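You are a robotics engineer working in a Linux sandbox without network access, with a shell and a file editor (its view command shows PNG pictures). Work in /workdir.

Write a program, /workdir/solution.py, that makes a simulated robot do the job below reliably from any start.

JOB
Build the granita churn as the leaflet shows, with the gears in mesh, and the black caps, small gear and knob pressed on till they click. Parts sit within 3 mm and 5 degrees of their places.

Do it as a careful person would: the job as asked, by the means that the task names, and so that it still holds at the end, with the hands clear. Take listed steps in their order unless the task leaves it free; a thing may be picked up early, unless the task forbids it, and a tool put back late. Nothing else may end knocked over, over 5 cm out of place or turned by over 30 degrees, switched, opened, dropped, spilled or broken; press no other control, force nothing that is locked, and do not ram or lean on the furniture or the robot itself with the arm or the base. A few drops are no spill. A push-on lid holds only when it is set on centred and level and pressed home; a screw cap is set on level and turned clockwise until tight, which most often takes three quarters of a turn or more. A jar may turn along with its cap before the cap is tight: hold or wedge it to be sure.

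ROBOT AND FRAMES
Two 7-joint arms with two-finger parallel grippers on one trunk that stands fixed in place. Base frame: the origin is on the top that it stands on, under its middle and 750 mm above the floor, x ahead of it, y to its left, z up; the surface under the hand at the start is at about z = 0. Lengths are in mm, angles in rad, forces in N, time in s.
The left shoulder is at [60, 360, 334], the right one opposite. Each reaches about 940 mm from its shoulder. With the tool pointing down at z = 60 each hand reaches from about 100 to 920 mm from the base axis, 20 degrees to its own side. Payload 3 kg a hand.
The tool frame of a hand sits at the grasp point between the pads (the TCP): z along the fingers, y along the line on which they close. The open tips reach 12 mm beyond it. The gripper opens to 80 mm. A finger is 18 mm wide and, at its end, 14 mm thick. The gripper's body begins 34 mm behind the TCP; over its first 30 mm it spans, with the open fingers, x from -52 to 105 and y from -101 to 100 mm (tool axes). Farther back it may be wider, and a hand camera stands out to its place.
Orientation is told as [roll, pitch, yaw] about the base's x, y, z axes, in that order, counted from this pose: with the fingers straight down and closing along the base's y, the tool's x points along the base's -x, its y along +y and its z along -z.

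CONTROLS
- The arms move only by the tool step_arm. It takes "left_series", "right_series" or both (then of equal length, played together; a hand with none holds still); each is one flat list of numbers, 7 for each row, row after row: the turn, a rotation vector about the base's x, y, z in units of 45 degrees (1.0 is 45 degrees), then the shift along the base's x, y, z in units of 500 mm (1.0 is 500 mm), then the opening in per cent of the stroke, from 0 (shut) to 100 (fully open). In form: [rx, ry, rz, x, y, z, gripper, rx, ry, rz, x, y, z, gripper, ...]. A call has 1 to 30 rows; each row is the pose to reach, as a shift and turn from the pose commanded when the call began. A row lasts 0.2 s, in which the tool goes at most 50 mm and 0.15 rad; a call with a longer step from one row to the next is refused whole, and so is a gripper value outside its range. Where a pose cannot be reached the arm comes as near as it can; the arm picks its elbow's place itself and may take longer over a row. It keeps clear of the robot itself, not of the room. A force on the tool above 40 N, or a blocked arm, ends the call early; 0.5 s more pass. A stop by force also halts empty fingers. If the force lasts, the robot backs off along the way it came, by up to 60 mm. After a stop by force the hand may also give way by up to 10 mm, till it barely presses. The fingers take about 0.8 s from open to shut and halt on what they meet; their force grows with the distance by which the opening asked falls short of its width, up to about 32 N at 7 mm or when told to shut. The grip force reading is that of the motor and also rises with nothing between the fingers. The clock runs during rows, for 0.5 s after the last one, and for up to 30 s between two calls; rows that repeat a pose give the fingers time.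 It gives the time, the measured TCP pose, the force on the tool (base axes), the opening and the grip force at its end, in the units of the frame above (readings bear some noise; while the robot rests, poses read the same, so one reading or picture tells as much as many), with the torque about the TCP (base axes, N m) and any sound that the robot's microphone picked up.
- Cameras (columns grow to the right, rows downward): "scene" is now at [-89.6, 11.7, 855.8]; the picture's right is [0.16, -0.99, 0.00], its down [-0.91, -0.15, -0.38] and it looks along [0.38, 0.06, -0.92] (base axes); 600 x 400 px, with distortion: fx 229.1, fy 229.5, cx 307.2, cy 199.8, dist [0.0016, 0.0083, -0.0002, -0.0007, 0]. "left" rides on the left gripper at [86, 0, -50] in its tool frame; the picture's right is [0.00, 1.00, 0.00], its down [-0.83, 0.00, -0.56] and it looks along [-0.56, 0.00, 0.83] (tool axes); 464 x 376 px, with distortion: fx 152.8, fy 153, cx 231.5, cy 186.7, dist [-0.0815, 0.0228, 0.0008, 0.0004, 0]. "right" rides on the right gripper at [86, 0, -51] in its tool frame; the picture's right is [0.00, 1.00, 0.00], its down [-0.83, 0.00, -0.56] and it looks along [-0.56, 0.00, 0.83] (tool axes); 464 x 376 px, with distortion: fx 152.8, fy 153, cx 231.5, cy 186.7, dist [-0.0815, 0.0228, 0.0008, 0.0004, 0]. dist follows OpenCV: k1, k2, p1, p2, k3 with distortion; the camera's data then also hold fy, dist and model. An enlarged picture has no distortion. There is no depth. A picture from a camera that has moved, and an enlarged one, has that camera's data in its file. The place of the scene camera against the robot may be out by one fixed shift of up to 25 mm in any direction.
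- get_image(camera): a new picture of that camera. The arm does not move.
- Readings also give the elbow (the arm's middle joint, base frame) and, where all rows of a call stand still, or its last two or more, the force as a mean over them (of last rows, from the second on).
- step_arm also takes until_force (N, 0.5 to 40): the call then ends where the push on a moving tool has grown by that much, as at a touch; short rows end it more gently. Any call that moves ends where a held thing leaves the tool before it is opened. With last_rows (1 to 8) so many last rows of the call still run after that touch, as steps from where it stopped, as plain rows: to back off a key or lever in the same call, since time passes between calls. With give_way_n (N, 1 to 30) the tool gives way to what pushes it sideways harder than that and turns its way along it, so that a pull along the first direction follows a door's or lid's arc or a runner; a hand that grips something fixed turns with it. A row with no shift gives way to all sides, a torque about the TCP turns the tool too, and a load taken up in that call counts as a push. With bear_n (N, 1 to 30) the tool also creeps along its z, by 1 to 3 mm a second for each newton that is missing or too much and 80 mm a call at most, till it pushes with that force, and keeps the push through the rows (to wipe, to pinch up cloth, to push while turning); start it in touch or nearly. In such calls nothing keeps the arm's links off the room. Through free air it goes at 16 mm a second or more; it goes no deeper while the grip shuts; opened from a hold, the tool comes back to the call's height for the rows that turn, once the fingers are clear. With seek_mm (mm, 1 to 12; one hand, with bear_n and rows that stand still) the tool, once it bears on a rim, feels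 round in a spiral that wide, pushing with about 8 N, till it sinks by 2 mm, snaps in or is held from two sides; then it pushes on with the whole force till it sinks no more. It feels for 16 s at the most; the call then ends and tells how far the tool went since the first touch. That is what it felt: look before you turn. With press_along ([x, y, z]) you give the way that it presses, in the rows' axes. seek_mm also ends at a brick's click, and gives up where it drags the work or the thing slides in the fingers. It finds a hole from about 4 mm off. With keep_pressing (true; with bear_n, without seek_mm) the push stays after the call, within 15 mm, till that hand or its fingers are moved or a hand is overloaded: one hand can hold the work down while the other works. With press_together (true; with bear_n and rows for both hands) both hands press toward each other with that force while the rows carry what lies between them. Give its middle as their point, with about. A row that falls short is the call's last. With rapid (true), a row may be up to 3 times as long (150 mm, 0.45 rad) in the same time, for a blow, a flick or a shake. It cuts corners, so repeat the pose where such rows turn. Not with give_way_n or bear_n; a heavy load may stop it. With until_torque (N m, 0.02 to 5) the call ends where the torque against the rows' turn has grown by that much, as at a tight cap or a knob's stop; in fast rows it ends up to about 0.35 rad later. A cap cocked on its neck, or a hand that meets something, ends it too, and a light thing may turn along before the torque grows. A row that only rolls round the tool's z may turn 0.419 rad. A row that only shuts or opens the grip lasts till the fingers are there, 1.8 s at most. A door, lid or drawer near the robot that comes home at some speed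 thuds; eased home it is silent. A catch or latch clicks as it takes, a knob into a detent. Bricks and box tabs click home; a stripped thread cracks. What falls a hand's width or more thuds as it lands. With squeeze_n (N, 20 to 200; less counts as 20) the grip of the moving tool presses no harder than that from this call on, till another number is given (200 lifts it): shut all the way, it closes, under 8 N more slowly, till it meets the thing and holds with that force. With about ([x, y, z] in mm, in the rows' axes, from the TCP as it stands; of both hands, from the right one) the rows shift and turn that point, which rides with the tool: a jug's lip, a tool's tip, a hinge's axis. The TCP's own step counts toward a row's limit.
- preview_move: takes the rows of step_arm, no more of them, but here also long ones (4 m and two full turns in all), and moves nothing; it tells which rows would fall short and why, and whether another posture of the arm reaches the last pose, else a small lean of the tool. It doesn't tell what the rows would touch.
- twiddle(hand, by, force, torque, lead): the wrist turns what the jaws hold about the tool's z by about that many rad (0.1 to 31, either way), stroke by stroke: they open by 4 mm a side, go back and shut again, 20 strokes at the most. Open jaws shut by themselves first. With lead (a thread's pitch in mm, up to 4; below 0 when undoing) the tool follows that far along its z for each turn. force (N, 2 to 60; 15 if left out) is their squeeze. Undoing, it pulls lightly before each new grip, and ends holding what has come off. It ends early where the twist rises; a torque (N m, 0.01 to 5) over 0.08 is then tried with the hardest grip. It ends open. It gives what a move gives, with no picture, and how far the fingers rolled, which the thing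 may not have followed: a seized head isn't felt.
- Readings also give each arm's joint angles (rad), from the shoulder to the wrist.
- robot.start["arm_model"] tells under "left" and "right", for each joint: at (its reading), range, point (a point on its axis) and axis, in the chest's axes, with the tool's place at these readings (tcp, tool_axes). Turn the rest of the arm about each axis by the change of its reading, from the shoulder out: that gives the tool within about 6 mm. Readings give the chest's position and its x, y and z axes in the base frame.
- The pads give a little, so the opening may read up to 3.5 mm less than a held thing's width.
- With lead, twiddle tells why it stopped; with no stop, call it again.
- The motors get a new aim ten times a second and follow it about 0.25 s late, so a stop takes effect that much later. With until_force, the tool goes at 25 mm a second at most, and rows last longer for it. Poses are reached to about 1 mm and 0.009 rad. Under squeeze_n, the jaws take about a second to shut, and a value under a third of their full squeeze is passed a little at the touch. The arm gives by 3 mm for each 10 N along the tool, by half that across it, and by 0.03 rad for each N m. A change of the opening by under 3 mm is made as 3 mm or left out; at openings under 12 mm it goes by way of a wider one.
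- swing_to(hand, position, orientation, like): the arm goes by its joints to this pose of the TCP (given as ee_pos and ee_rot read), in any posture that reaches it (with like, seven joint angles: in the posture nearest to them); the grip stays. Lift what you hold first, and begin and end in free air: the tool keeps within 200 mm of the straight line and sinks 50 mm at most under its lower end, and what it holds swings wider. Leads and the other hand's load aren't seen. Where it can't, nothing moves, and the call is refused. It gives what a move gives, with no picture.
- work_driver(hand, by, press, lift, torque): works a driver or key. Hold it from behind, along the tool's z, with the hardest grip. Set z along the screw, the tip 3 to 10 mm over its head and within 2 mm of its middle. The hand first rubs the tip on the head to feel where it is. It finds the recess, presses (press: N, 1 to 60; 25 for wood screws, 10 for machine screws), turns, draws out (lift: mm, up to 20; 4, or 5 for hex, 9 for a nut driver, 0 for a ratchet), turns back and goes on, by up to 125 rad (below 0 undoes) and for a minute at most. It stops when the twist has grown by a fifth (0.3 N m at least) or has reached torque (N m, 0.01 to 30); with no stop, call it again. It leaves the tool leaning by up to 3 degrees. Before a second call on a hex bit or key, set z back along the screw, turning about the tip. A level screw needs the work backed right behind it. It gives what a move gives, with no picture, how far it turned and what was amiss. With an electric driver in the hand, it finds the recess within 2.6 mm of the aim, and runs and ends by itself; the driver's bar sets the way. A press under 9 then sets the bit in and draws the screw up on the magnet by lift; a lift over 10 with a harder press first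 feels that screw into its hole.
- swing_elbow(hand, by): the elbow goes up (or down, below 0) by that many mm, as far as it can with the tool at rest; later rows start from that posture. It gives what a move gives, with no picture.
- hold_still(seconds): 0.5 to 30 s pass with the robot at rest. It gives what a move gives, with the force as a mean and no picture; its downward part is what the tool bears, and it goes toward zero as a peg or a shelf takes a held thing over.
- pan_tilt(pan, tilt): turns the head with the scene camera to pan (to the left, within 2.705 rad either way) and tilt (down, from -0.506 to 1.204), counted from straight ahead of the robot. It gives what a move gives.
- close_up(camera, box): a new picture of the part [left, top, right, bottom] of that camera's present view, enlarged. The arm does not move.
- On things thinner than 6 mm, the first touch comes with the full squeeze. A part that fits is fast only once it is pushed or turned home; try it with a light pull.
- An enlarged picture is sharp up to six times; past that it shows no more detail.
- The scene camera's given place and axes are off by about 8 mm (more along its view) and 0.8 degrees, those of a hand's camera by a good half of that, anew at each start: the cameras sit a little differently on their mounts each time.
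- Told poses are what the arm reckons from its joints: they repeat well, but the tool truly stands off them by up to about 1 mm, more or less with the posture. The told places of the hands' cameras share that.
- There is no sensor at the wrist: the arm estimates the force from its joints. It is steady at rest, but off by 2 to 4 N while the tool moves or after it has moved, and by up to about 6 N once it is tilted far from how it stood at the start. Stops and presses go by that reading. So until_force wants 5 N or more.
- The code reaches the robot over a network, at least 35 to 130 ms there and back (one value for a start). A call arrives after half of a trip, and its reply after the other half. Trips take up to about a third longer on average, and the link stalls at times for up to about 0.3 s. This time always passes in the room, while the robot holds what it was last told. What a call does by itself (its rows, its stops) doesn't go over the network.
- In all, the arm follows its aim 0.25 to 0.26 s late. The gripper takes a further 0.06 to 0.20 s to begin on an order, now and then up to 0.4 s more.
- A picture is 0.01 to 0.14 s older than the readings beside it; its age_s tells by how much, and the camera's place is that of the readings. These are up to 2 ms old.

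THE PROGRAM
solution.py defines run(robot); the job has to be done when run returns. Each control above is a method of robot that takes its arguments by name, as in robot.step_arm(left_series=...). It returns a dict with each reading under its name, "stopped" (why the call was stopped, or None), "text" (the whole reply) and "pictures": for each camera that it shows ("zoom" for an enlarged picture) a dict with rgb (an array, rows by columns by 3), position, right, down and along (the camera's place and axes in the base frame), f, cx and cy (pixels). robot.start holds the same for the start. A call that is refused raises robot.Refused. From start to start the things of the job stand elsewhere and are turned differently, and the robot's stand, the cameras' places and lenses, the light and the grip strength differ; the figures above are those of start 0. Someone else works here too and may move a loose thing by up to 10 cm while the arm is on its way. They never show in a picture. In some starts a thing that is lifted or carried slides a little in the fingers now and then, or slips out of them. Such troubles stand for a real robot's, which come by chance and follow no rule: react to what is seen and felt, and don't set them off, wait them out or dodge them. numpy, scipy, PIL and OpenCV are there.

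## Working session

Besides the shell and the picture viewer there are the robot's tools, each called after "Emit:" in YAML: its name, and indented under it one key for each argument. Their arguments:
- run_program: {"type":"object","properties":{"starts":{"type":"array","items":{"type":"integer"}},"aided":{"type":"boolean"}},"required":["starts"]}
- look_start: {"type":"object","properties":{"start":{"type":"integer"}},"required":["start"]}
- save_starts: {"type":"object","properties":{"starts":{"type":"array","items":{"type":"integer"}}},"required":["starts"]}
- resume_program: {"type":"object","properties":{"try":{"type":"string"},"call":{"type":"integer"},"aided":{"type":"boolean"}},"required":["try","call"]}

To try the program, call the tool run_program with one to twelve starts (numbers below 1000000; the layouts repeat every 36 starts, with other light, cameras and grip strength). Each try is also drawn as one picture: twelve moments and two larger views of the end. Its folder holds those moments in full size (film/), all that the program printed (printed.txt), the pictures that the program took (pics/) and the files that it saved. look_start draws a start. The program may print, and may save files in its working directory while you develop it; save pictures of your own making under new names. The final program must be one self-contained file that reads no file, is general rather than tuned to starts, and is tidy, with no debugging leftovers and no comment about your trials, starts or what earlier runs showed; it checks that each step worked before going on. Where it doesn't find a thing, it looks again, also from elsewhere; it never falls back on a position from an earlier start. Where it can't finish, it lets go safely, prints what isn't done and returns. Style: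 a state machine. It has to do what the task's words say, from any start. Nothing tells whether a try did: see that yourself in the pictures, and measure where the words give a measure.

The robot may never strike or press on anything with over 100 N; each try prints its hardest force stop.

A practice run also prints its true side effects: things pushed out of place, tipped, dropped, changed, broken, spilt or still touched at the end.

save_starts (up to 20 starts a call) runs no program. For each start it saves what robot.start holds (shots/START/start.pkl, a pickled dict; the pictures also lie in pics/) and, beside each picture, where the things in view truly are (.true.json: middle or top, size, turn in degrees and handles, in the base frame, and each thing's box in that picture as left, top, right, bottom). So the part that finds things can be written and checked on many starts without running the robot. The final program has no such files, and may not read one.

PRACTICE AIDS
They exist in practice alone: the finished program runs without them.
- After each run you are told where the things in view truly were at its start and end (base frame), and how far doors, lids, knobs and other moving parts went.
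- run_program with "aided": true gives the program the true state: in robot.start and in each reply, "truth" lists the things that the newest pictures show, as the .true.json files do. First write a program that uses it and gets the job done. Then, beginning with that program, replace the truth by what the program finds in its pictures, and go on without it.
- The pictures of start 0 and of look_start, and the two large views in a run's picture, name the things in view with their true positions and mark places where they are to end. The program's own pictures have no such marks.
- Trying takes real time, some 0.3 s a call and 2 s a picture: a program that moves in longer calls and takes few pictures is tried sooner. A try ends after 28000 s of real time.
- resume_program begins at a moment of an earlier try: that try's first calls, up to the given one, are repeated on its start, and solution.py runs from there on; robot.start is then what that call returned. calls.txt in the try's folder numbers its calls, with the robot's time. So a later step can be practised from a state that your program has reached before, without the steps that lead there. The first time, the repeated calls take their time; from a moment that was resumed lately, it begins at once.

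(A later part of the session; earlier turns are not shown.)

```bash
cd /workdir; cat src/h_survey.py; sed -n 1,330p src/i_churn.py
```

```text
# ---------------------------------------------------------------- finding the parts on the bench

def paint_map(views, paint, level):
    """For each cell of the bench, the share of the views that show the paint at that height over it."""
    points = np.concatenate([BENCH, np.full(BENCH.shape[:2] + (1,), level)], -1)
    total, count = np.zeros((2,) + BENCH.shape[:2], np.float32)
    for view in views:
        pixels = view.project(points)
        seen = view.contains(pixels)
        total[seen] += sample(view.likeness(paint), pixels[seen])
        count += seen
    return total / (count + 0.5)


def proposals(rest, views, count):
    """The likeliest poses of a part, judged by its paint alone."""
    share = paint_map(views, rest.shape.paint, rest.level)
    yaws = np.arange(0, min(rest.alike, PI), 0.2 if rest.radius < 60 else 0.1) if rest.alike > 1 else [0.0]
    scores = np.array([rest.response(share, yaw) for yaw in yaws])
    best, poses = scores.max(0), []
    while len(poses) < count and best.max() > 0.08:
        cell = np.unravel_index(best.argmax(), best.shape)
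        poses.append(standing(*BENCH[cell], 0, yaws[scores[:, cell[0], cell[1]].argmax()]))
        best[norm(BENCH - BENCH[cell]) < np.clip(1.3 * rest.radius, 20, 42)] = 0
    return poses


def merit(shape, pose, views):
    """0 to 1: how well the two best views bear a pose out."""
    marks = sorted(support * np.sqrt(max(paint, 0)) * min(1.0, 1.5 * shown)
                   for support, paint, shown in (evidence(shape, pose, view) for view in views))
    return float(np.mean(marks[-2:])) if marks else 0.0


def settle(rest, spot, views, span=8.0, turned=True):
    """Fits a part that lies within `span` of a spot and may be `turned`; returns the true spot and its merit."""
    shape, middle = rest.shape, carry(spot, rest.shape.skin.mean(0))
    views = sorted((view for view in views if view.contains(view.project(middle), 8)),
                   key=lambda view: norm(origin(view.pose) - middle))[:4]
    if not views:
        return spot, 0.0
    freedom = np.array([span, span, 0, 0, 0, min(0.25, 1.2 * span / rest.radius) * (rest.alike > 1)])
    spot = fit(shape, search(shape, spot, views, freedom), views, freedom, (4, 3, 2, 2))[0]
    if turned and 0 < rest.alike < 1 and views[0].pixel_size(middle) < 0.8:
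        freedom = np.array([1, 1, 0, 0, 0, rest.alike / 2])
        spot = fit(shape, search(shape, spot, views, freedom, 1.5), views, freedom, (3, 2, 2))[0]
    yaws = np.arange(0.0, rest.period - 0.01, rest.alike) if rest.period and turned else [0.0]
    spots = [spot @ turn(Z * yaw) for yaw in yaws]
    if len(spots) == 2:
        spots[1] = fit(shape, spots[1], views, freedom, (5, 3, 2, 2))[0]
    merits = [merit(shape, each, views) for each in spots]
    return spots[np.argmax(merits)], max(merits)


def candidates(kind, views, count):
    """The (merit, rest, spot) at which a kind of part may lie, the best first."""
    found = [(mark, rest, spot) for rest in kind.rests
             for spot, mark in (settle(rest, guess, views) for guess in proposals(rest, views, count + 4))]
    return sorted(found, key=lambda each: -each[0])


def overlap(a, b):
    return a.shape.distance(carry(inverse(a.pose), b.skin)).min() < -2


def badge_side(pose, views):
    """Above 0 if the stand's yellow badge shows on the pose's -y side, below 0 if on the other; 0 if unseen."""
    vote = 0.0
    for side, view in itertools.product((1, -1), views):
        points = carry(pose, [(x, -74 * side, 43 + z) for x in (-8, 0, 8) for z in (-8, 0, 8)])
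        facing = unit(origin(view.pose) - points[4]) @ pose[:3, 1] * -side
        if facing > 0.15 and view.shows(points).all():
            yellow, teal = (sample(view.likeness(paint), view.project(points)).mean() for paint in (YELLOW, TEAL))
            vote += side * facing * (2 * yellow - teal)
    return vote


# ---------------------------------------------------------------- mapping everything else

def level_warp(view, z):
    """The homography from (x, y) at the height z to the view's pixels."""
    back = inverse(view.pose)
    return view.matrix() @ np.c_[back[:3, :2], back[:3, 2] * z + back[:3, 3]]


def raised_points(view, others):
    """Points that stand off the bench, found by sweeping a level upward till the views agree."""
    def plain(each):
        tones = each.blurred(0.6) - (each.wood[0], 0, 0)
        return np.where(each.open[..., None], tones, 9).astype(np.float32)

    levels, size = np.arange(0, 300, 4.0), tuple(view.size)
    own, theirs = plain(view), [plain(other) for other in others]
    slopes = [cv2.blur(np.abs(cv2.Sobel(view.blurred(0.8), -1, *way)).sum(2), (5, 5)) for way in ((1, 0), (0, 1))]
    rows, columns = np.nonzero((np.minimum(*slopes) > 0.12) & (view.likeness(WOOD) < 0.5)
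                               & ndimage.binary_erosion(view.open, iterations=3))
    costs = []
    for z in levels:
        back, each = np.linalg.inv(level_warp(view, z)), []
        for other, tones in zip(others, theirs):
            warped = cv2.warpPerspective(tones, level_warp(other, z) @ back, size,
                                         flags=cv2.INTER_LINEAR | cv2.WARP_INVERSE_MAP, borderValue=(9, 9, 9))
            change = np.minimum(cv2.transform(cv2.absdiff(warped, own), np.ones((1, 3))), 0.5)
            each.append(cv2.blur(change, (7, 7))[rows, columns])
        costs.append(np.sort(each, 0)[:2].mean(0))
    costs = np.array(costs)
    height, least = levels[costs.argmin(0)], costs.min(0)
    rival = np.where(np.abs(levels[:, None] - height) > 15, costs, 1).min(0)
    sure = (least < 0.2) & (least < 0.75 * rival) & (height > 10) & (height < levels[-1])
    return view.on_level(np.c_[columns, rows][sure], height[sure, None])


def obstacle_points(views):
    """Points on whatever stands on the bench; each is borne out by two views."""
    clouds = []
    for view in views:
        others = sorted(views, key=lambda other: norm(origin(other.pose) - origin(view.pose)))[1:5]
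        clouds.append(thinned(raised_points(view, others), 5.0))
    points = np.vstack(clouds)
    votes = sum(cKDTree(cloud).query_ball_point(points, 10.0, return_length=True) >= 3 for cloud in clouds if len(cloud))
    return thinned(points[votes >= 2], 6.0)


def bench_limits(views):
    """How far the bench was seen to reach ahead and to the left; walls may begin there."""
    wooden = ndimage.binary_opening(paint_map(views, WOOD, 0) > 0.4, iterations=5)
    labels = ndimage.label(wooden)[0]
    return BENCH[labels == np.bincount(labels[wooden]).argmax()].max(0)


def apart_from(parts, points):
    """The points that do not lie over or beside one of the parts."""
    for part in parts:
        sides = ConvexHull(part.skin[:, :2]).equations
        points = points[(points[:, :2] @ sides[:, :2].T + sides[:, 2]).max(1) > 14]
    return points


def clutter(points, parts):
    """Balls on the things that are not parts of the kit.

    The cameras miss thin upright pieces, so a low thing of some size is taken to be as tall as the can.
    """
    points = apart_from(parts, points)
    cells = np.round((points[:, :2] - BENCH[0, 0]) / 8).astype(int)
    keep = ((cells >= 0) & (cells < 250)).all(1)
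    heights = np.zeros((250, 250))
    np.maximum.at(heights, tuple(cells[keep].T), points[keep, 2])
    labels, count = ndimage.label(ndimage.binary_dilation(heights > 0))
    balls = [np.zeros((0, 3))]
    for label in range(1, count + 1):
        footprint = ndimage.binary_erosion(ndimage.binary_fill_holes(labels == label))
        if footprint.sum() < 12:
            continue
        tall = np.percentile(heights[footprint], 90) > 150
        for cell in np.argwhere(footprint):
            top = heights[tuple(cell)] if tall else max(heights[tuple(cell)], 100)
            balls.append([(*(BENCH[0, 0] + 8 * cell), z) for z in np.arange(top, 0, -10)[:3 if tall else None]])
    return as_balls(np.vstack([each for each in balls if len(each)] or balls), 6.0)


# ---------------------------------------------------------------- the state machine

STATIONS = {'right': [(240, -880), (420, -770), (240, -660), (420, -550), (240, -440), (420, -330), (240, -220),
                      (420, -110), (190, -50)],
            'left': [(190, 130), (420, 110), (270, 250), (420, 330), (240, 440)]}
SURVEY_HEIGHT, BELOW_FINGERS = 400.0, (100, 0, 364, 214)
PARKED = {'right': tool_at(280, -560, 600), 'left': tool_at(260, 490, 620)}
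FOUND, MOST_SETBACKS = 0.45, 20
IN_HAND = (1.5, 0.5, 1.5, 0.02, 0.04, 0.01)
TOUCH = 7.0
HANDLES = (PACK, CAN, LID, BRIDGE, SMALL_GEAR)  # by which the stand may be drawn along

Plan = collections.namedtuple('Plan', 'cost part hand grasp part_pose fetch bring target')


class Churn:
    """Each state is a method that does its share of the job and returns the next state."""

    def __init__(self, robot):
        self.robot = robot
        self.hands = [Hand(robot, name) for name in ('right', 'left')]
        self.trunk = Trunk([hand.arm.shoulder for hand in self.hands])
        unexplored = BENCH[::8, ::8].reshape(-1, 2)
        self.clutter = as_balls(np.c_[unexplored, np.where(unexplored[:, 0] > 400, 250, 150)], 12.0)
        self.walls = np.array([740.0, 700.0])
        bare = Room(self.clutter, self.walls, self.trunk, MAST_BALLS)
        self.parks = {hand.name: bare.best_posture(hand.arm, [PARKED[hand.name]])[1] for hand in self.hands}
        self.close_views, self.wide_views = [], []
        self.stand, self.parts, self.built = None, [], []
        self.plan = None  # for the part that is being dealt with
        self.aim = np.eye(4)  # that part's planned turn on its seat
        self.bias, self.clarity = np.eye(4), 1.0  # how that part showed in the fingers when it was taken
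        self.clicks = 0  # how many the hand had heard before that part
        self.retreat = None  # the height and the pose by which the hand gets back into free air
        self.clues = []  # where to look first for a missing part
        self.setbacks, self.barred, self.trouble, self.failed = 0, [], None, None

    def run(self):
        state = self.rise
        while state:
            try:
                state = state()
            except (Trouble, self.robot.Refused) as trouble:
                print(f'{state.__name__}: {trouble}')
                self.setbacks, self.trouble, self.failed = self.setbacks + 1, trouble, state
                state = self.recover if self.setbacks < MOST_SETBACKS else self.give_up

    @property
    def step(self):
        return STEPS[len(self.built)]

    @property
    def part(self):
        return self.plan.part

    @property
    def hand(self):
        return self.plan.hand

    # ------------------------------------------------------------ helpers: moving about

    def other(self, hand):
        return self.hands[hand is self.hands[0]]

    def room(self, hand, without=None, parked=True):
        """What a hand must keep clear of, with the other arm parked or where it is."""
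        other = self.other(hand)
        things = [as_balls(part.skin, 0.0) for part in self.parts if part is not without
                  and part.holder not in self.hands and not (without and part.holder is without)]
        links = np.vstack([other.arm.column,
                           other.arm.balls(self.parks[other.name] if parked else other.joints, other.load)])
        return Room(np.vstack([self.clutter] + things), self.walls, self.trunk,
                    np.vstack([MAST_BALLS, links + (0, 0, 0, 18), (*other.arm.shoulder, Trunk.SHOULDER_FENCE)]))

    def park(self, hand):
        if norm(origin(hand.pose) - origin(PARKED[hand.name])) > 20:
            hand.travel(self.parks[hand.name], self.room(hand, parked=False))

    def go(self, hand, posture):
        """Takes a hand to a posture, once the other arm is out of the way."""
        self.park(self.other(hand))
        hand.travel(posture, self.room(hand))

    def go_to(self, way):
        """Takes the hand to the top of a way, and asks the robot whether it would follow it down."""
        try:
            self.go(self.hand, way.posture)
            if not self.hand.can_follow(way.poses[1:]):
                raise NoWay(f'the {self.hand.name} arm cannot reach down as planned')
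        except NoWay:
            self.barred.append((self.hand.name, way.poses[-1]))
            raise
        self.retreat = way.poses[1][2, 3], way.poses[0]

    def back_off(self):
        """Takes the hand straight up, and from there back to where it came down from."""
        if self.retreat:
            (height, hover), hand = self.retreat, self.hand
            if hand.pose[2, 3] < height - 2:
                hand.move(raised(hand.pose, height - hand.pose[2, 3]), pace=12)
            if hand.pose[2, 3] < hover[2, 3] - 5:
                hand.move(hover, pace=25)
            self.retreat = None

    def let_go(self):
        self.hand.unload()
        self.hand.grip(self.plan.grasp.width + RELEASE)
        self.back_off()

    def visit(self, hand, poses, count):
        """Takes the hand to as many of the poses as it can reach, up to `count`; yields at each."""
        room = self.room(hand)
        for pose in poses:
            found = count and room.around_hand(pose, hand.gap) > 15 and room.best_posture(hand.arm, [pose], 3.0)
            if found and room.around_arm(hand.arm, found[1], hand.load) > 10:
                try:
                    self.go(hand, found[1])
                except NoWay:
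                    continue
                count -= 1
                yield pose

    def circle_over(self, hand, point, height, count):
        """Visits poses from which the hand's camera looks down on a point from several sides."""
        heading = yaw_of(hand.pose @ POINTING_DOWN)
        poses = [standing(*point[:2], height + back / 3, heading + turned) @ tool_at(-back, 0, 0)
                 for back in (0, 110, 220) for turned in (0, 1.2, -1.2, 2.4, -2.4)]
        return self.visit(hand, poses, count)

    def tour(self, hand, variant):
        """Visits the stations over the hand's side of the bench; each `variant` has other points of view."""
        heading, aside = 0.5 * np.sin(2.0 * variant), 50 * np.sin(1.3 * variant)
        stations = [tool_at(x, y + aside, SURVEY_HEIGHT, heading) for x, y in STATIONS[hand.name]]
        return self.visit(hand, stations, len(stations))

    # ------------------------------------------------------------ helpers: looking

    def screened(self, views, part):
        """The views, with the hand and all the other parts as what may hide `part`."""
        for view in views:
            view.blockers[1:] = [(other.shape, other.pose) for other in self.parts if other is not part
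                                 and norm(origin(other.pose) - origin(part.pose)) < 250]
        return views

    def look(self, hand, part, margin):
        return self.screened([hand.look_at(part.skin[::20], margin)], part)[0]

    def detect(self, kind, views):
        """Adds the parts of a kind that are still missing, as far as the views show them; tells how many."""
        missing = sum(step.kind is kind for step in STEPS) - sum(part.kind is kind for part in self.parts)
        added = []
        for mark, rest, spot in candidates(kind, views, missing):
            part = Part(kind, rest, spot)
            if len(added) < missing and mark > FOUND and not any(overlap(each, part) for each in self.parts + added):
                added.append(part)
        self.parts += added
        return len(added)

    def sight_loose(self, span, least, turned):
        """Takes a close look at the part on the bench and updates its pose; its merit must be above `least`."""
        part = self.part
        spot, mark = settle(part.rest, part.spot, [self.look(self.hand, part, span + 6)], span, turned)
        if mark < least:
            raise Lost(f'the {part.kind.name} is not where it was')
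        part.lay(part.rest, spot)

    def sight_stand(self, views):
        """Updates the stand's pose, and so those of the parts in it; tells whether the views show enough for that."""
        stand, views = self.stand, self.screened(views, self.stand)
        if edge_count(stand.shape, stand.pose, views) < 70:
            return False
        for span in (3, 10, 30):
            pose = stand.pose if span == 3 else search(stand.shape, stand.pose, views, (span, span, 0, 0, 0, span / 120))
            pose, support = fit(stand.shape, pose, views, (span, span, 0.3, 0, 0, span / 120))
            if support > 0.62:
                stand.local = pose
                return True
        raise StandMoved('the stand is not where it was')

    def sight_seat(self):
        """Updates the seat's pose by the stand or, where the hand hides that, by the part that bears the seat."""
        base = self.base()
        if not self.sight_stand([self.look(self.hand, self.stand, 10)]) and base is not self.stand:
            views = [self.look(self.hand, base, 8)]
            if edge_count(base.shape, base.pose, views) > 70:
                pose, support = fit(base.shape, base.pose, views, (1.5, 1.5, 0, 0, 0, 0.02))
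                if support < 0.4:
                    raise StandMoved(f'the {base.kind.name} is not where it was')
                base.attach(self.stand, pose)

    def fit_load(self, view, local):
        """The pose of the held part in the tool's frame, as the view shows it near `local`, and its support."""
        tool, support = fit(self.part.shape.moved(local), view.tool, [view], IN_HAND, (8, 5, 3, 2, 2))
        return inverse(view.tool) @ tool @ local, support

    def sight_load(self):
        """Follows the held part, which may have slid or swung in the fingers."""
        view, last = self.look(self.hand, self.part, 14), self.part.local @ inverse(self.bias)
        seen, support = self.fit_load(view, last)
        if support < self.clarity - 0.04:
            found = search(self.part.shape.moved(last), view.tool, [view], (8, 0, 10, 0, 0.25, 0))
            starts = [inverse(view.tool) @ found] + [shift(*-view.tool[2, :3] * slide) for slide in (3, 6, 9, 12)]
            other = max((self.fit_load(view, start @ last) for start in starts), key=lambda each: each[1])
            if other[1] > support + 0.06:
                seen, support = other
        if support > 0.4 * self.clarity:
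            self.part.local = seen @ self.bias

    def sight_built(self):
        """Looks at the part on its seat from two sides and updates its pose; returns that pose's merit."""
        part, hand, views, closer = self.part, self.hand, [], []
        for _ in self.circle_over(hand, origin(part.pose), 260, 2):
            views.append(self.look(hand, self.stand, 10))
            closer.append(self.look(hand, part, 14))
        self.sight_stand(views)
        closer, twist = self.screened(closer, part), 0.05 * bool(part.kind.period)
        starts = [part.pose, search(part.shape, part.pose, closer, (3, 3, 3, 0, 0, twist))]
        fits = [fit(part.shape, start, closer, (2, 2, 3, 0, 0, twist)) for start in starts]
        if max(support for _, support in fits) < 0.55:
            higher = search(part.shape, raised(part.pose, 8), closer, (4, 4, 8, 0, 0, 2 * twist))
            fits.append(fit(part.shape, higher, closer, (2, 2, 3, 0.05, 0.05, twist)))
        part.attach(self.stand, max(fits, key=lambda each: each[1])[0])
        return merit(part.shape, part.pose, closer)

    # ------------------------------------------------------------ helpers: planning

    def base(self):
        return next((part for part in self.built if part.kind is self.step.base), self.stand)

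    def seat(self):
        """The pose that the present step's part is to have."""
        step, stand = self.step, self.stand.pose
        x, y, _ = carry(inverse(stand) @ self.base().pose, (*step.at, 0))
        return stand @ standing(x, y, step.z, step.yaw)

    def height(self):
        """How far the part is above its seat."""
        return self.part.pose[2, 3] - self.seat()[2, 3]

    def seats(self, part):
        """The (cost, pose) pairs in which a part may sit on its seat."""
        seat = self.seat()
        if part.kind is not LARGE_GEAR:
            return [(0.0, seat @ turn(Z * yaw)) for yaw in spins(part.kind.period)]
        small = self.built[-1].pose
        across = np.arctan2(*(origin(seat) - origin(small))[1::-1])
        meshing = across - CRANK_TO_TOOTH - (yaw_of(small) + PI / 12 - across) / 2
        first = wrap(meshing - yaw_of(seat), PI / 12)
        return [(1.5 if yaw else 0.0, seat @ turn(Z * (first + yaw))) for yaw in spins(PI / 12)]

    def free_spots(self, part):
        """Yields poses on the bench, with much room around them, in which a part may be put down."""
        rest, room = part.kind.rests[0], self.room(self.hands[0], without=part)
        grid = np.array([(x, y, 20) for x in range(240, 520, 20) for y in range(-440, 320, 20)], float)
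        yaws = np.arange(0, rest.period - 0.01, PI / 6) if rest.alike > 1 else [0.0]
        footprint = thinned(rest.shape.skin * (1, 1, 0), 25)
        space = np.array([room.around_points(grid[:, None] + carry(turn(Z * yaw), footprint)).min(1) for yaw in yaws])
        worth = np.minimum(space, 90) - norm(grid[:, :2] - (330, origin(self.stand.pose)[1])) / 15
        worth[:, norm(grid[:, :2] - origin(part.pose)[:2]) < 30] -= 50
        worth[space < 20] = -np.inf
        while np.isfinite(worth.max()):
            row, cell = np.unravel_index(worth.argmax(), worth.shape)
            yield standing(*grid[cell, :2], 0, yaws[row])
            worth[row, norm(grid - grid[cell]) < 70] = -np.inf

    def stopovers(self, part, bound=EASY - 0.5):
        """The (cost, pose) pairs in which a part may be put down so that it can then be built in within `bound`."""
        rest, kept, targets = part.kind.rests[0], (part.rest, part.holder, part.local), []
        turns = spins(rest.period if rest.alike > 1 else 0)
        for spot in list(itertools.islice(self.free_spots(part), 40 if rest.alike > 1 else 4)):
            part.lay(rest, spot)
            onward = self.best_plan(part, self.seats(part), bound)
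            if onward:
                targets += [(onward.cost / 3, spot @ turn(Z * each) @ rest.pose) for each in turns]
            if len(targets) > max(5, len(turns)):
                break
        part.rest, part.holder, part.local = kept
        return targets

    def allowed(self, hand, ends):
        """The (cost, tool pose) pairs, with no end of cost for those at which this hand has failed."""
        barred = [pose for name, pose in self.barred if name == hand.name]
        return [(np.inf if any(norm(origin(end) - origin(pose)) < 6 and norm(rotvec_between(end, pose)) < 0.12
                               for pose in barred) else cost, end) for cost, end in ends]

    def heights(self, targets):
        """How far over these targets (cost, pose) the way down is plumb, and where it begins: above the posts."""
        if on_bench(targets[0][1]):
            return (NEAR,), 130
        return (self.step.lead + 14,), max(self.step.lead + 45, 205 - targets[0][1][2, 3])

    def best_plan(self, part, targets, bound):
        """The cheapest way to take a part to one of the `targets` (cost, pose) or, with None, just to take it."""
        rooms = {hand: self.room(hand, without=part) for hand in self.hands if hand.aimed}
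        room, best = next(iter(rooms.values())), None
        poses = [part.spot @ turn(Z * yaw) @ part.rest.pose for yaw in spins(part.rest.period)]
        for grasp in part.rest.grasps:
            if grasp.cost + 0.3 >= bound:
                break
            gap, hold = opening_for(grasp), inverse(part.rest.pose) @ turn(-Z * grasp.skew) @ grasp.pose
            picks = priced(room, [(grasp.cost, pose) for pose in poses], inverse(part.rest.pose) @ grasp.pose, gap)
            if min(cost for cost, _ in picks) >= bound:
                continue
            places = priced(room, targets or [], hold, grasp.width + RELEASE)
            load = carry(inverse(hold), part.shape.skin[::8])
            for hand in rooms:
                change = 0.3 if self.plan and hand is not self.hand else 0.0
                left = bound - change - min((cost for cost, _ in places), default=0.0)
                fetch = best_way(rooms[hand], hand.arm, self.allowed(hand, picks), gap, load, left)
                if fetch and not targets:
                    bound = change + fetch.cost
                    best = Plan(bound, part, hand, grasp, poses[fetch.end], fetch, None, None)
                elif fetch and (bring := best_way(rooms[hand], hand.arm, self.allowed(hand, places), gap, load,
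                                                  bound - change - fetch.cost, *self.heights(targets))):
                    bound = change + fetch.cost + bring.cost
                    best = Plan(bound, part, hand, grasp, poses[fetch.end], fetch, bring, targets[bring.end][1])
        return best

    def best_tug(self, thing, plans, way):
        """The best of the `plans` for sliding a thing along `way`, priced by how well the next part can then be taken."""
        kept, tugs = thing.local, []
        body = np.vstack([part.skin[::4] for part in self.parts if thing in (part, part.holder)])
        for plan in plans:
            start, end = plan.fetch.poses[2], shift(*way) @ plan.fetch.poses[2]
            room, arm = self.room(plan.hand, without=thing), plan.hand.arm
            if (passable(room, start, end, plan.grasp.width, carry(inverse(start), body))
                    and room.best_posture(arm, [start, end])):
                thing.local = shift(*way) @ kept
```

```bash
cd /workdir; sed -n 331,740p src/i_churn.py
```

```text
                away = best_way(self.room(plan.hand, without=plan.part), arm, [(0.0, end)], plan.grasp.width + RELEASE,
                                -Z[None] * 50, HARD)
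                tugs += [plan._replace(bring=away)] if away else []
                thing.local = kept
        thing.local = shift(*way) @ kept
        takes = [take.cost for part in self.loose() if tugs and (take := self.best_plan(part, None, HARD))]
        thing.local = kept
        return takes and min(tugs, key=lambda tug: tug.cost)._replace(cost=min(takes))

    def cheapest(self, parts, offer, bound):
        """The best plan for taking any of the parts to one of the targets on `offer` for it."""
        best = None
        for part in parts:
            targets = offer(part)
            best = targets and self.best_plan(part, targets, best.cost if best else bound) or best
        return best

    def loose(self):
        """The parts on the bench that would do for the present step."""
        return [part for part in self.parts if part.kind is self.step.kind and part.holder is None]

    def adopt(self, plan):
        self.plan, self.aim = plan, inverse(self.seat()) @ plan.target

    # ------------------------------------------------------------ states: getting to know the bench

    def rise(self):
        for hand in self.hands:
            hand.move(raised(hand.pose, max(0, SURVEY_HEIGHT - hand.pose[2, 3])))
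        return self.survey

    def survey(self):
        self.close_views, self.wide_views = [], []
        for hand in self.hands:
            views = []
            for _ in self.tour(hand, self.setbacks):
                views.append(hand.look(BELOW_FINGERS))
                self.wide_views.append(hand.look_wide())
            if not views:
                raise Trouble(f'the {hand.name} hand reached no point of view')
            hand.wood = np.median([view.wood for view in views if view.colours], 0)
            self.close_views += views
        self.walls = np.minimum(bench_limits(self.wide_views) - 5, 735)
        return self.find_stand

    def find_stand(self):
        found = candidates(STAND, self.close_views, 0)
        if not found or found[0][0] < FOUND:
            raise Trouble('the stand is not to be seen')
        self.stand = Part(STAND, *found[0][1:])
        self.parts = [self.stand]
        return self.calibrate

    def calibrate(self):
        """Finds how each camera truly sits on its hand, from views all round the stand."""
        stand, seen = self.stand, []
        x, y, _ = origin(stand.pose)
        for hand in reversed(self.hands):
            ahead = np.arctan2(y - hand.arm.shoulder[1], x - hand.arm.shoulder[0])
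            poses = [standing(x, y, z, ahead + hand.arm.side * heading) @ tool_at(forward, 0, 0, 0, lean)
                     for heading, z, forward, lean in ((-1.6, 290, 10, 0), (-0.6, 330, 130, 0.3), (0.3, 300, -110, -0.4),
                                                       (1.3, 290, 10, 0), (2.6, 290, 10, 0), (0, 340, -250, -0.6),
                                                       (0, 400, 0, 0), (0.4, 420, -330, -0.6))]
            views = [self.look(hand, stand, 15) for _ in self.visit(hand, poses, 5)]
            for offset in np.vstack([0 * X, 4 * np.eye(3), -4 * np.eye(3)]) if len(views) > 1 else []:
                for view in views:
                    view.pose = view.told @ shift(*offset)
                pose, support = fit(stand.shape, stand.pose, views, (8, 8, 1, 0, 0, 0.05), (20, 14, 10, 7, 5, 3, 2, 2),
                                    (8, 8, 8, 0.02, 0.02, 0.02))
                if support > 0.75:
                    hand.correction, hand.aimed = inverse(views[0].told) @ views[0].pose, True
                    stand.local, seen = pose, seen + views
                    break
        if not seen:
            raise Trouble('the cameras could not be calibrated on the stand')
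        for view in self.close_views + self.wide_views:
            view.pose = view.told @ view.hand.correction
        vote = badge_side(stand.pose, seen + self.close_views)
        if abs(vote) < 0.1:
            raise Trouble('the badge on the stand is not to be seen')
        stand.local = stand.pose @ turn(Z * PI * (vote < 0))
        return self.map_bench

    def map_bench(self):
        for kind in (PACK, CAN, PADDLE, LID, BRIDGE, LARGE_GEAR, CAP, SMALL_GEAR, KNOB):
            self.detect(kind, self.close_views)
        self.clutter = clutter(obstacle_points(self.wide_views), self.parts)
        self.close_views, self.wide_views = [], []
        return self.choose

    # ------------------------------------------------------------ states: fetching a part

    def choose(self):
        """Picks the next part and a plan for it: straight to its seat if that is easy, else by way of a free spot."""
        if len(self.built) == len(STEPS):
            return self.finish
        if not self.loose():
            return self.seek
        best = self.cheapest(self.loose(), self.seats, EASY)
        in_reach = [] if best else [part for part in self.loose() if self.best_plan(part, None, HARD)]
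        for offer in (self.stopovers, self.seats, functools.partial(self.stopovers, bound=HARD)):
            best = best or self.cheapest(in_reach, offer, HARD)
        if not best:
            return self.make_room
        self.adopt(best)
        best.part.local = best.part_pose
        return self.approach

    def make_room(self):
        """Plans a short tug, at the next part or else at the stand, after which a hand can take that part."""
        handles = [part for part in reversed(self.built) if part.kind in HANDLES]
        for thing, grips in [(part, [part]) for part in self.loose()] + [(self.stand, handles)]:
            plans = [plan for plan in (self.best_plan(part, None, 3 * HARD) for part in grips) if plan]
            for length in (42, 75) if plans else ():
                tugs = [tug for way in length * circle(12) if (tug := self.best_tug(thing, plans, way))]
                if tugs:
                    self.plan = min(tugs, key=lambda tug: tug.cost)
                    return self.tug
        self.setbacks += 4
        raise Trouble(f'there is no way to take the {self.step.kind.name}')

    def tug(self):
        """Slides a part over the bench, or the stand by a part that is built into it."""
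        hand, part, plan = self.hand, self.part, self.plan
        thing, way = part.holder or part, origin(plan.bring.poses[2]) - origin(plan.fetch.poses[2])
        self.go_to(plan.fetch)
        hand.grip(opening_for(plan.grasp))
        if thing is part:
            part.local = plan.part_pose
            self.sight_loose(8, 0.35, False)
        pose = part.spot @ plan.grasp.pose if thing is part else plan.fetch.poses[2]
        hand.move(raised(pose, plan.fetch.lift))
        self.close_fingers(pose)
        hand.slide(way + Z, pace=4, until_force=20)
        thing.local = shift(*(origin(hand.pose) - origin(pose))[:2]) @ thing.spot @ turn(Z * plan.grasp.skew) @ thing.rest.pose
        self.retreat = plan.bring.poses[1][2, 3], plan.bring.poses[0]
        self.let_go()
        self.setbacks += 1
        return self.choose if thing is part else self.seek_stand

    def approach(self):
        self.go_to(self.plan.fetch)
        if self.hand.opening < Hand.STROKE:
            self.hand.grip(Hand.STROKE)
        self.sight_loose(8, 0.35, True)
        shifted = norm(self.part.skin - carry(self.plan.part_pose, self.part.shape.skin)).max()
        if shifted > 4:
            self.retreat = None
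            return self.choose
        return self.grasp

    def grasp(self):
        part, hand = self.part, self.hand
        hand.grip(opening_for(self.plan.grasp))
        hand.move(raised(part.spot @ self.plan.grasp.pose, self.plan.fetch.lift))
        self.sight_loose(2, 0.2, False)
        self.close_on(part.spot @ self.plan.grasp.pose)
        way_out = self.trunk.way_out(part.skin)
        if way_out.any():
            hand.slide(Z * 5)
            hand.slide(way_out, pace=10)
        return self.carry

    def close_fingers(self, pose):
        """Goes down around the part and grips it."""
        self.hand.move(raised(pose, 5), pace=6, until_force=TOUCH + 1)
        self.hand.move(pose, pace=3)
        self.hand.grip(0)
        if abs(self.hand.gap - self.plan.grasp.width) > 2.5:
            raise Lost(f'the fingers did not close on the {self.part.kind.name} as they should')

    def close_on(self, pose):
        """Grips the part and notes how it lies in the fingers."""
        part, hand = self.part, self.hand
        self.close_fingers(pose)
        part.local = part.local if part.holder else part.spot @ turn(Z * self.plan.grasp.skew) @ part.rest.pose
        view = self.look(hand, part, 10)
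        x, _, z = carry(inverse(view.tool), origin(pose))
        nod = rotvec_between(view.tool, pose) @ pose[:3, 1]
        part.holder, part.local = hand, shift(x, 0, z) @ turn(Y * nod) @ inverse(pose) @ part.pose
        seen, self.clarity = self.fit_load(view, part.local)
        self.bias = inverse(seen) @ part.local
        hand.take_on(carry(part.local, part.shape.skin))
        self.clicks = hand.clicks

    def carry(self):
        self.back_off()
        self.sight_load()
        self.go_to(self.plan.bring)
        return self.set_down if on_bench(self.plan.target) else self.insert

    def route(self):
        """Plans anew for the part in the hand: to its seat or, after repeated trouble, to a free spot."""
        part, plan, hand = self.part, self.plan, self.hand
        room, load = self.room(hand), carry(part.local, part.shape.skin[::8])
        for offer in (self.seats, self.stopovers) if self.setbacks % 3 else (self.stopovers, self.seats):
            targets = offer(part)
            places = self.allowed(hand, priced(room, targets, inverse(part.local), plan.grasp.width + RELEASE))
            bring = targets and best_way(room, hand.arm, places, hand.gap, load, HARD, *self.heights(targets))
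            if bring:
                self.adopt(plan._replace(bring=bring, target=targets[bring.end][1]))
                return self.carry
        raise Trouble(f'there is nowhere to take the {part.kind.name}')

    def set_down(self):
        part, hand = self.part, self.hand
        self.sight_load()
        pose = self.plan.target @ inverse(part.local)
        hand.move(raised(pose, NEAR))
        if hand.slide(-Z * (NEAR - 5), pace=5, until_force=TOUCH):
            hand.slide(-Z * 9, pace=1.2, until_force=5)
        rest = part.kind.rests[0]
        part.lay(rest, self.plan.target @ inverse(rest.pose))
        self.let_go()
        self.setbacks += 1
        return self.choose if self.setbacks < MOST_SETBACKS else self.give_up

    # ------------------------------------------------------------ states: building it in

    def insert(self):
        """Brings the part over its seat, looking at both on the way down."""
        part, step, hand = self.part, self.step, self.hand
        for height in (step.lead + 14, step.lead + 2.5):
            self.sight_load()
            self.sight_seat()
            over = raised(self.seat() @ self.aim, height) @ inverse(part.local)
            hand.align(over, carry(part.local, part.shape.skin[::10]))
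        self.retreat = over[2, 3] + 8, self.retreat[1]
        return self.lower

    def lower(self):
        """Lowers the part till it bears, and feels for the way on wherever it catches."""
        hand, catches = self.hand, 0
        while self.height() > 4:
            before = self.height()
            way, pace = (12, 1.5) if before > self.step.lead - 4 or catches else (before - 3, 4)
            if not hand.slide(-Z * min(way, before - 2), pace=pace, until_force=TOUCH) and self.height() > before - 1:
                self.sight_load()
                if self.height() < max(4, self.step.lead - 60):
                    break
                catches += 1
                if catches > 4:
                    raise Trouble(f'the {self.part.kind.name} did not go in')
                self.work_free(catches)
        return self.press

    def work_free(self, catches):
        """Twists the large gear into mesh; feels in a spiral for any other hole."""
        hand, down = self.hand, [0, 0, -1]
        if self.part.kind is LARGE_GEAR and self.height() < GEAR_THICKNESS + 1 and catches % 2:
            twists = np.outer(np.sin(np.arange(1, 17) * PI / 8), (0, 0, 0, 0, 0, 0.12))
            hand.rows(twists, bear_n=6, press_along=down, about=(origin(self.part.pose) - origin(hand.pose)).tolist())
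        else:
            hand.rows(np.zeros((3, 6)), bear_n=12, seek_mm=3, press_along=down)

    def press(self):
        for push in (16, 23) if self.step.clicks else (10,):
            if self.hand.clicks == self.clicks:
                self.hand.slide(-Z * (max(self.height(), 0) + 3 + 0.4 * push), pace=1.2, until_force=push)
        return self.centre if self.part.kind is LID else self.release

    def centre(self):
        """Draws the can and the paddle onto the stand's axis by the lid, so that the bridge will go on."""
        off = origin(self.stand.pose) - origin(self.part.pose)
        self.hand.align(shift(*off[:2], 0.6) @ self.hand.pose, np.zeros((1, 3)))
        for part in self.built[-2:]:
            part.local = shift(*-origin(part.local)[:2]) @ part.local
        return self.release

    def release(self):
        self.part.attach(self.stand, self.seat() @ self.aim)
        self.let_go()
        return self.check

    def check(self):
        """Looks whether the part sits as it should."""
        part, hand = self.part, self.hand
        hand.grip(Hand.STROKE)
        if self.sight_built() < 0.2:
            raise Lost(f'the {part.kind.name} is not on its seat')
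        if self.height() > 2.5 or self.step.clicks and hand.clicks == self.clicks:
            self.setbacks += 1
            if self.setbacks >= MOST_SETBACKS:
                return self.give_up
            return self.push_home if self.step.clicks and self.height() < 5 else self.retake
        self.built.append(part)
        self.setbacks, self.barred, self.clues = 0, [], []
        return self.choose

    def retake(self):
        """Takes hold of a part that sits too high, to lower it again."""
        hand, pose = self.hand, self.part.spot @ turn(-Z * self.plan.grasp.skew) @ self.plan.grasp.pose
        self.go_to(self.plan.bring)
        hand.grip(opening_for(self.plan.grasp))
        hand.move(raised(pose, NEAR))
        self.retreat = pose[2, 3] + self.step.lead + 10, self.retreat[1]
        self.close_on(pose)
        return self.lower

    def push_home(self):
        """Presses on the top of a part that has not clicked, with the fingers shut."""
        part, hand = self.part, self.hand
        top = part.skin[:, 2].max()
        room, ends = self.room(hand, without=part), [tool_at(*origin(part.pose)[:2], top + 11.7, yaw) for yaw in spins(0)]
        way = best_way(room, hand.arm, priced(room, [(0.0, end) for end in ends], np.eye(4), 0), 0, np.zeros((1, 3)),
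                       HARD, rise=70)
        if not way:
            raise Trouble(f'there is no way to press on the {part.kind.name}')
        self.go_to(way)
        hand.grip(0)
        hand.move(raised(way.poses[-1], 5), pace=10)
        hand.slide(-Z * 24, pace=1.2, until_force=30)
        self.back_off()
        if hand.clicks == self.clicks and self.height() < 1.2:
            self.clicks = -1
        return self.check

    # ------------------------------------------------------------ states: trouble and the end

    def recover(self):
        """Gets the hand back into free air and decides where to take up the job again."""
        if self.close_views or not self.stand:
            return self.survey
        if self.failed in (self.choose, self.route):
            self.barred = []
        if self.failed == self.grasp:
            self.barred.append((self.hand.name, self.plan.fetch.poses[-1]))
        if not self.plan or self.part in self.built or self.part not in self.parts:
            return self.choose
        part, hand = self.part, self.hand
        if hand.held_gap:
            self.back_off()
            return self.seek_stand if isinstance(self.trouble, StandMoved) else self.route
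        slipped, missed = part.holder is hand, isinstance(self.trouble, Lost)
        if slipped and self.failed in (self.insert, self.lower, self.press):
            return self.release
        if slipped or missed:
            self.clues = [origin(part.pose)] + [origin(self.plan.part_pose)] * slipped
            self.parts.remove(part)
        self.let_go()
        return self.seek_stand if isinstance(self.trouble, StandMoved) else self.resume

    def resume(self):
        """Takes up the job again by what has become of the part."""
        if self.part not in self.parts:
            return self.seek
        if self.part.holder is self.hand:
            return self.route
        return self.choose if self.part.holder is None or self.part in self.built else self.check

    def seek(self):
        """Looks for a missing part: around where it was last seen, then all over the bench."""
        kind, hands = self.step.kind, [hand for hand in self.hands if hand.aimed]
        for hand in hands:
            if hand.opening < Hand.STROKE:
                hand.grip(Hand.STROKE)
        for clue in self.clues:
            hand = min(hands, key=lambda each: norm(each.arm.shoulder - clue) - 300 * (each is self.hand))
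            views = [hand.look_at(clue * (1, 1, 0), 170) for _ in self.circle_over(hand, clue, 300, 3)]
            if self.detect(kind, views):
                break
        else:
            views = [hand.look(BELOW_FINGERS) for hand in self.hands for _ in self.tour(hand, self.setbacks + 1)]
            if not self.detect(kind, views):
                self.setbacks += 3
                raise Trouble(f'the {kind.name} is not to be seen')
        self.clutter = apart_from(self.parts[-1:], self.clutter)
        return self.choose

    def seek_stand(self):
        """Finds the stand again after it has been moved."""
        stand, hand = self.stand, self.hand
        views = [hand.look_at(origin(stand.pose), 220) for _ in self.circle_over(hand, origin(stand.pose), 380, 3)]
        found = [spot for mark, _, spot in candidates(STAND, views, 0) if mark > 0.2
                 and norm(origin(spot) - origin(stand.pose)) < 160]
        if found:
            stand.local = found[0] @ turn(Z * PI * (found[0][:3, 0] @ stand.pose[:3, 0] < 0))
        self.sight_stand(views)
        return self.resume

    def give_up(self):
        """Puts down what is held, clears the hands away and tells what is left to do."""
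        for last_step in (self.put_away, *(functools.partial(self.park, hand) for hand in self.hands)):
            try:
                last_step()
            except (Trouble, self.robot.Refused) as trouble:
                print(f'give_up: {trouble}')
        print('Not done:', ', '.join(step.kind.name for step in STEPS[len(self.built):]) or 'parking the hands')

    def put_away(self):
        if self.plan and self.hand.held_gap:
            self.back_off()
            self.adopt(self.plan._replace(bring=self.plan.fetch, target=self.plan.part_pose))
            self.go_to(self.plan.bring)
            self.set_down()
        elif self.plan:
            self.let_go()

    def finish(self):
        for hand in self.hands:
            self.park(hand)
        print('The churn is built.')


def run(robot):
    Churn(robot).run()
```

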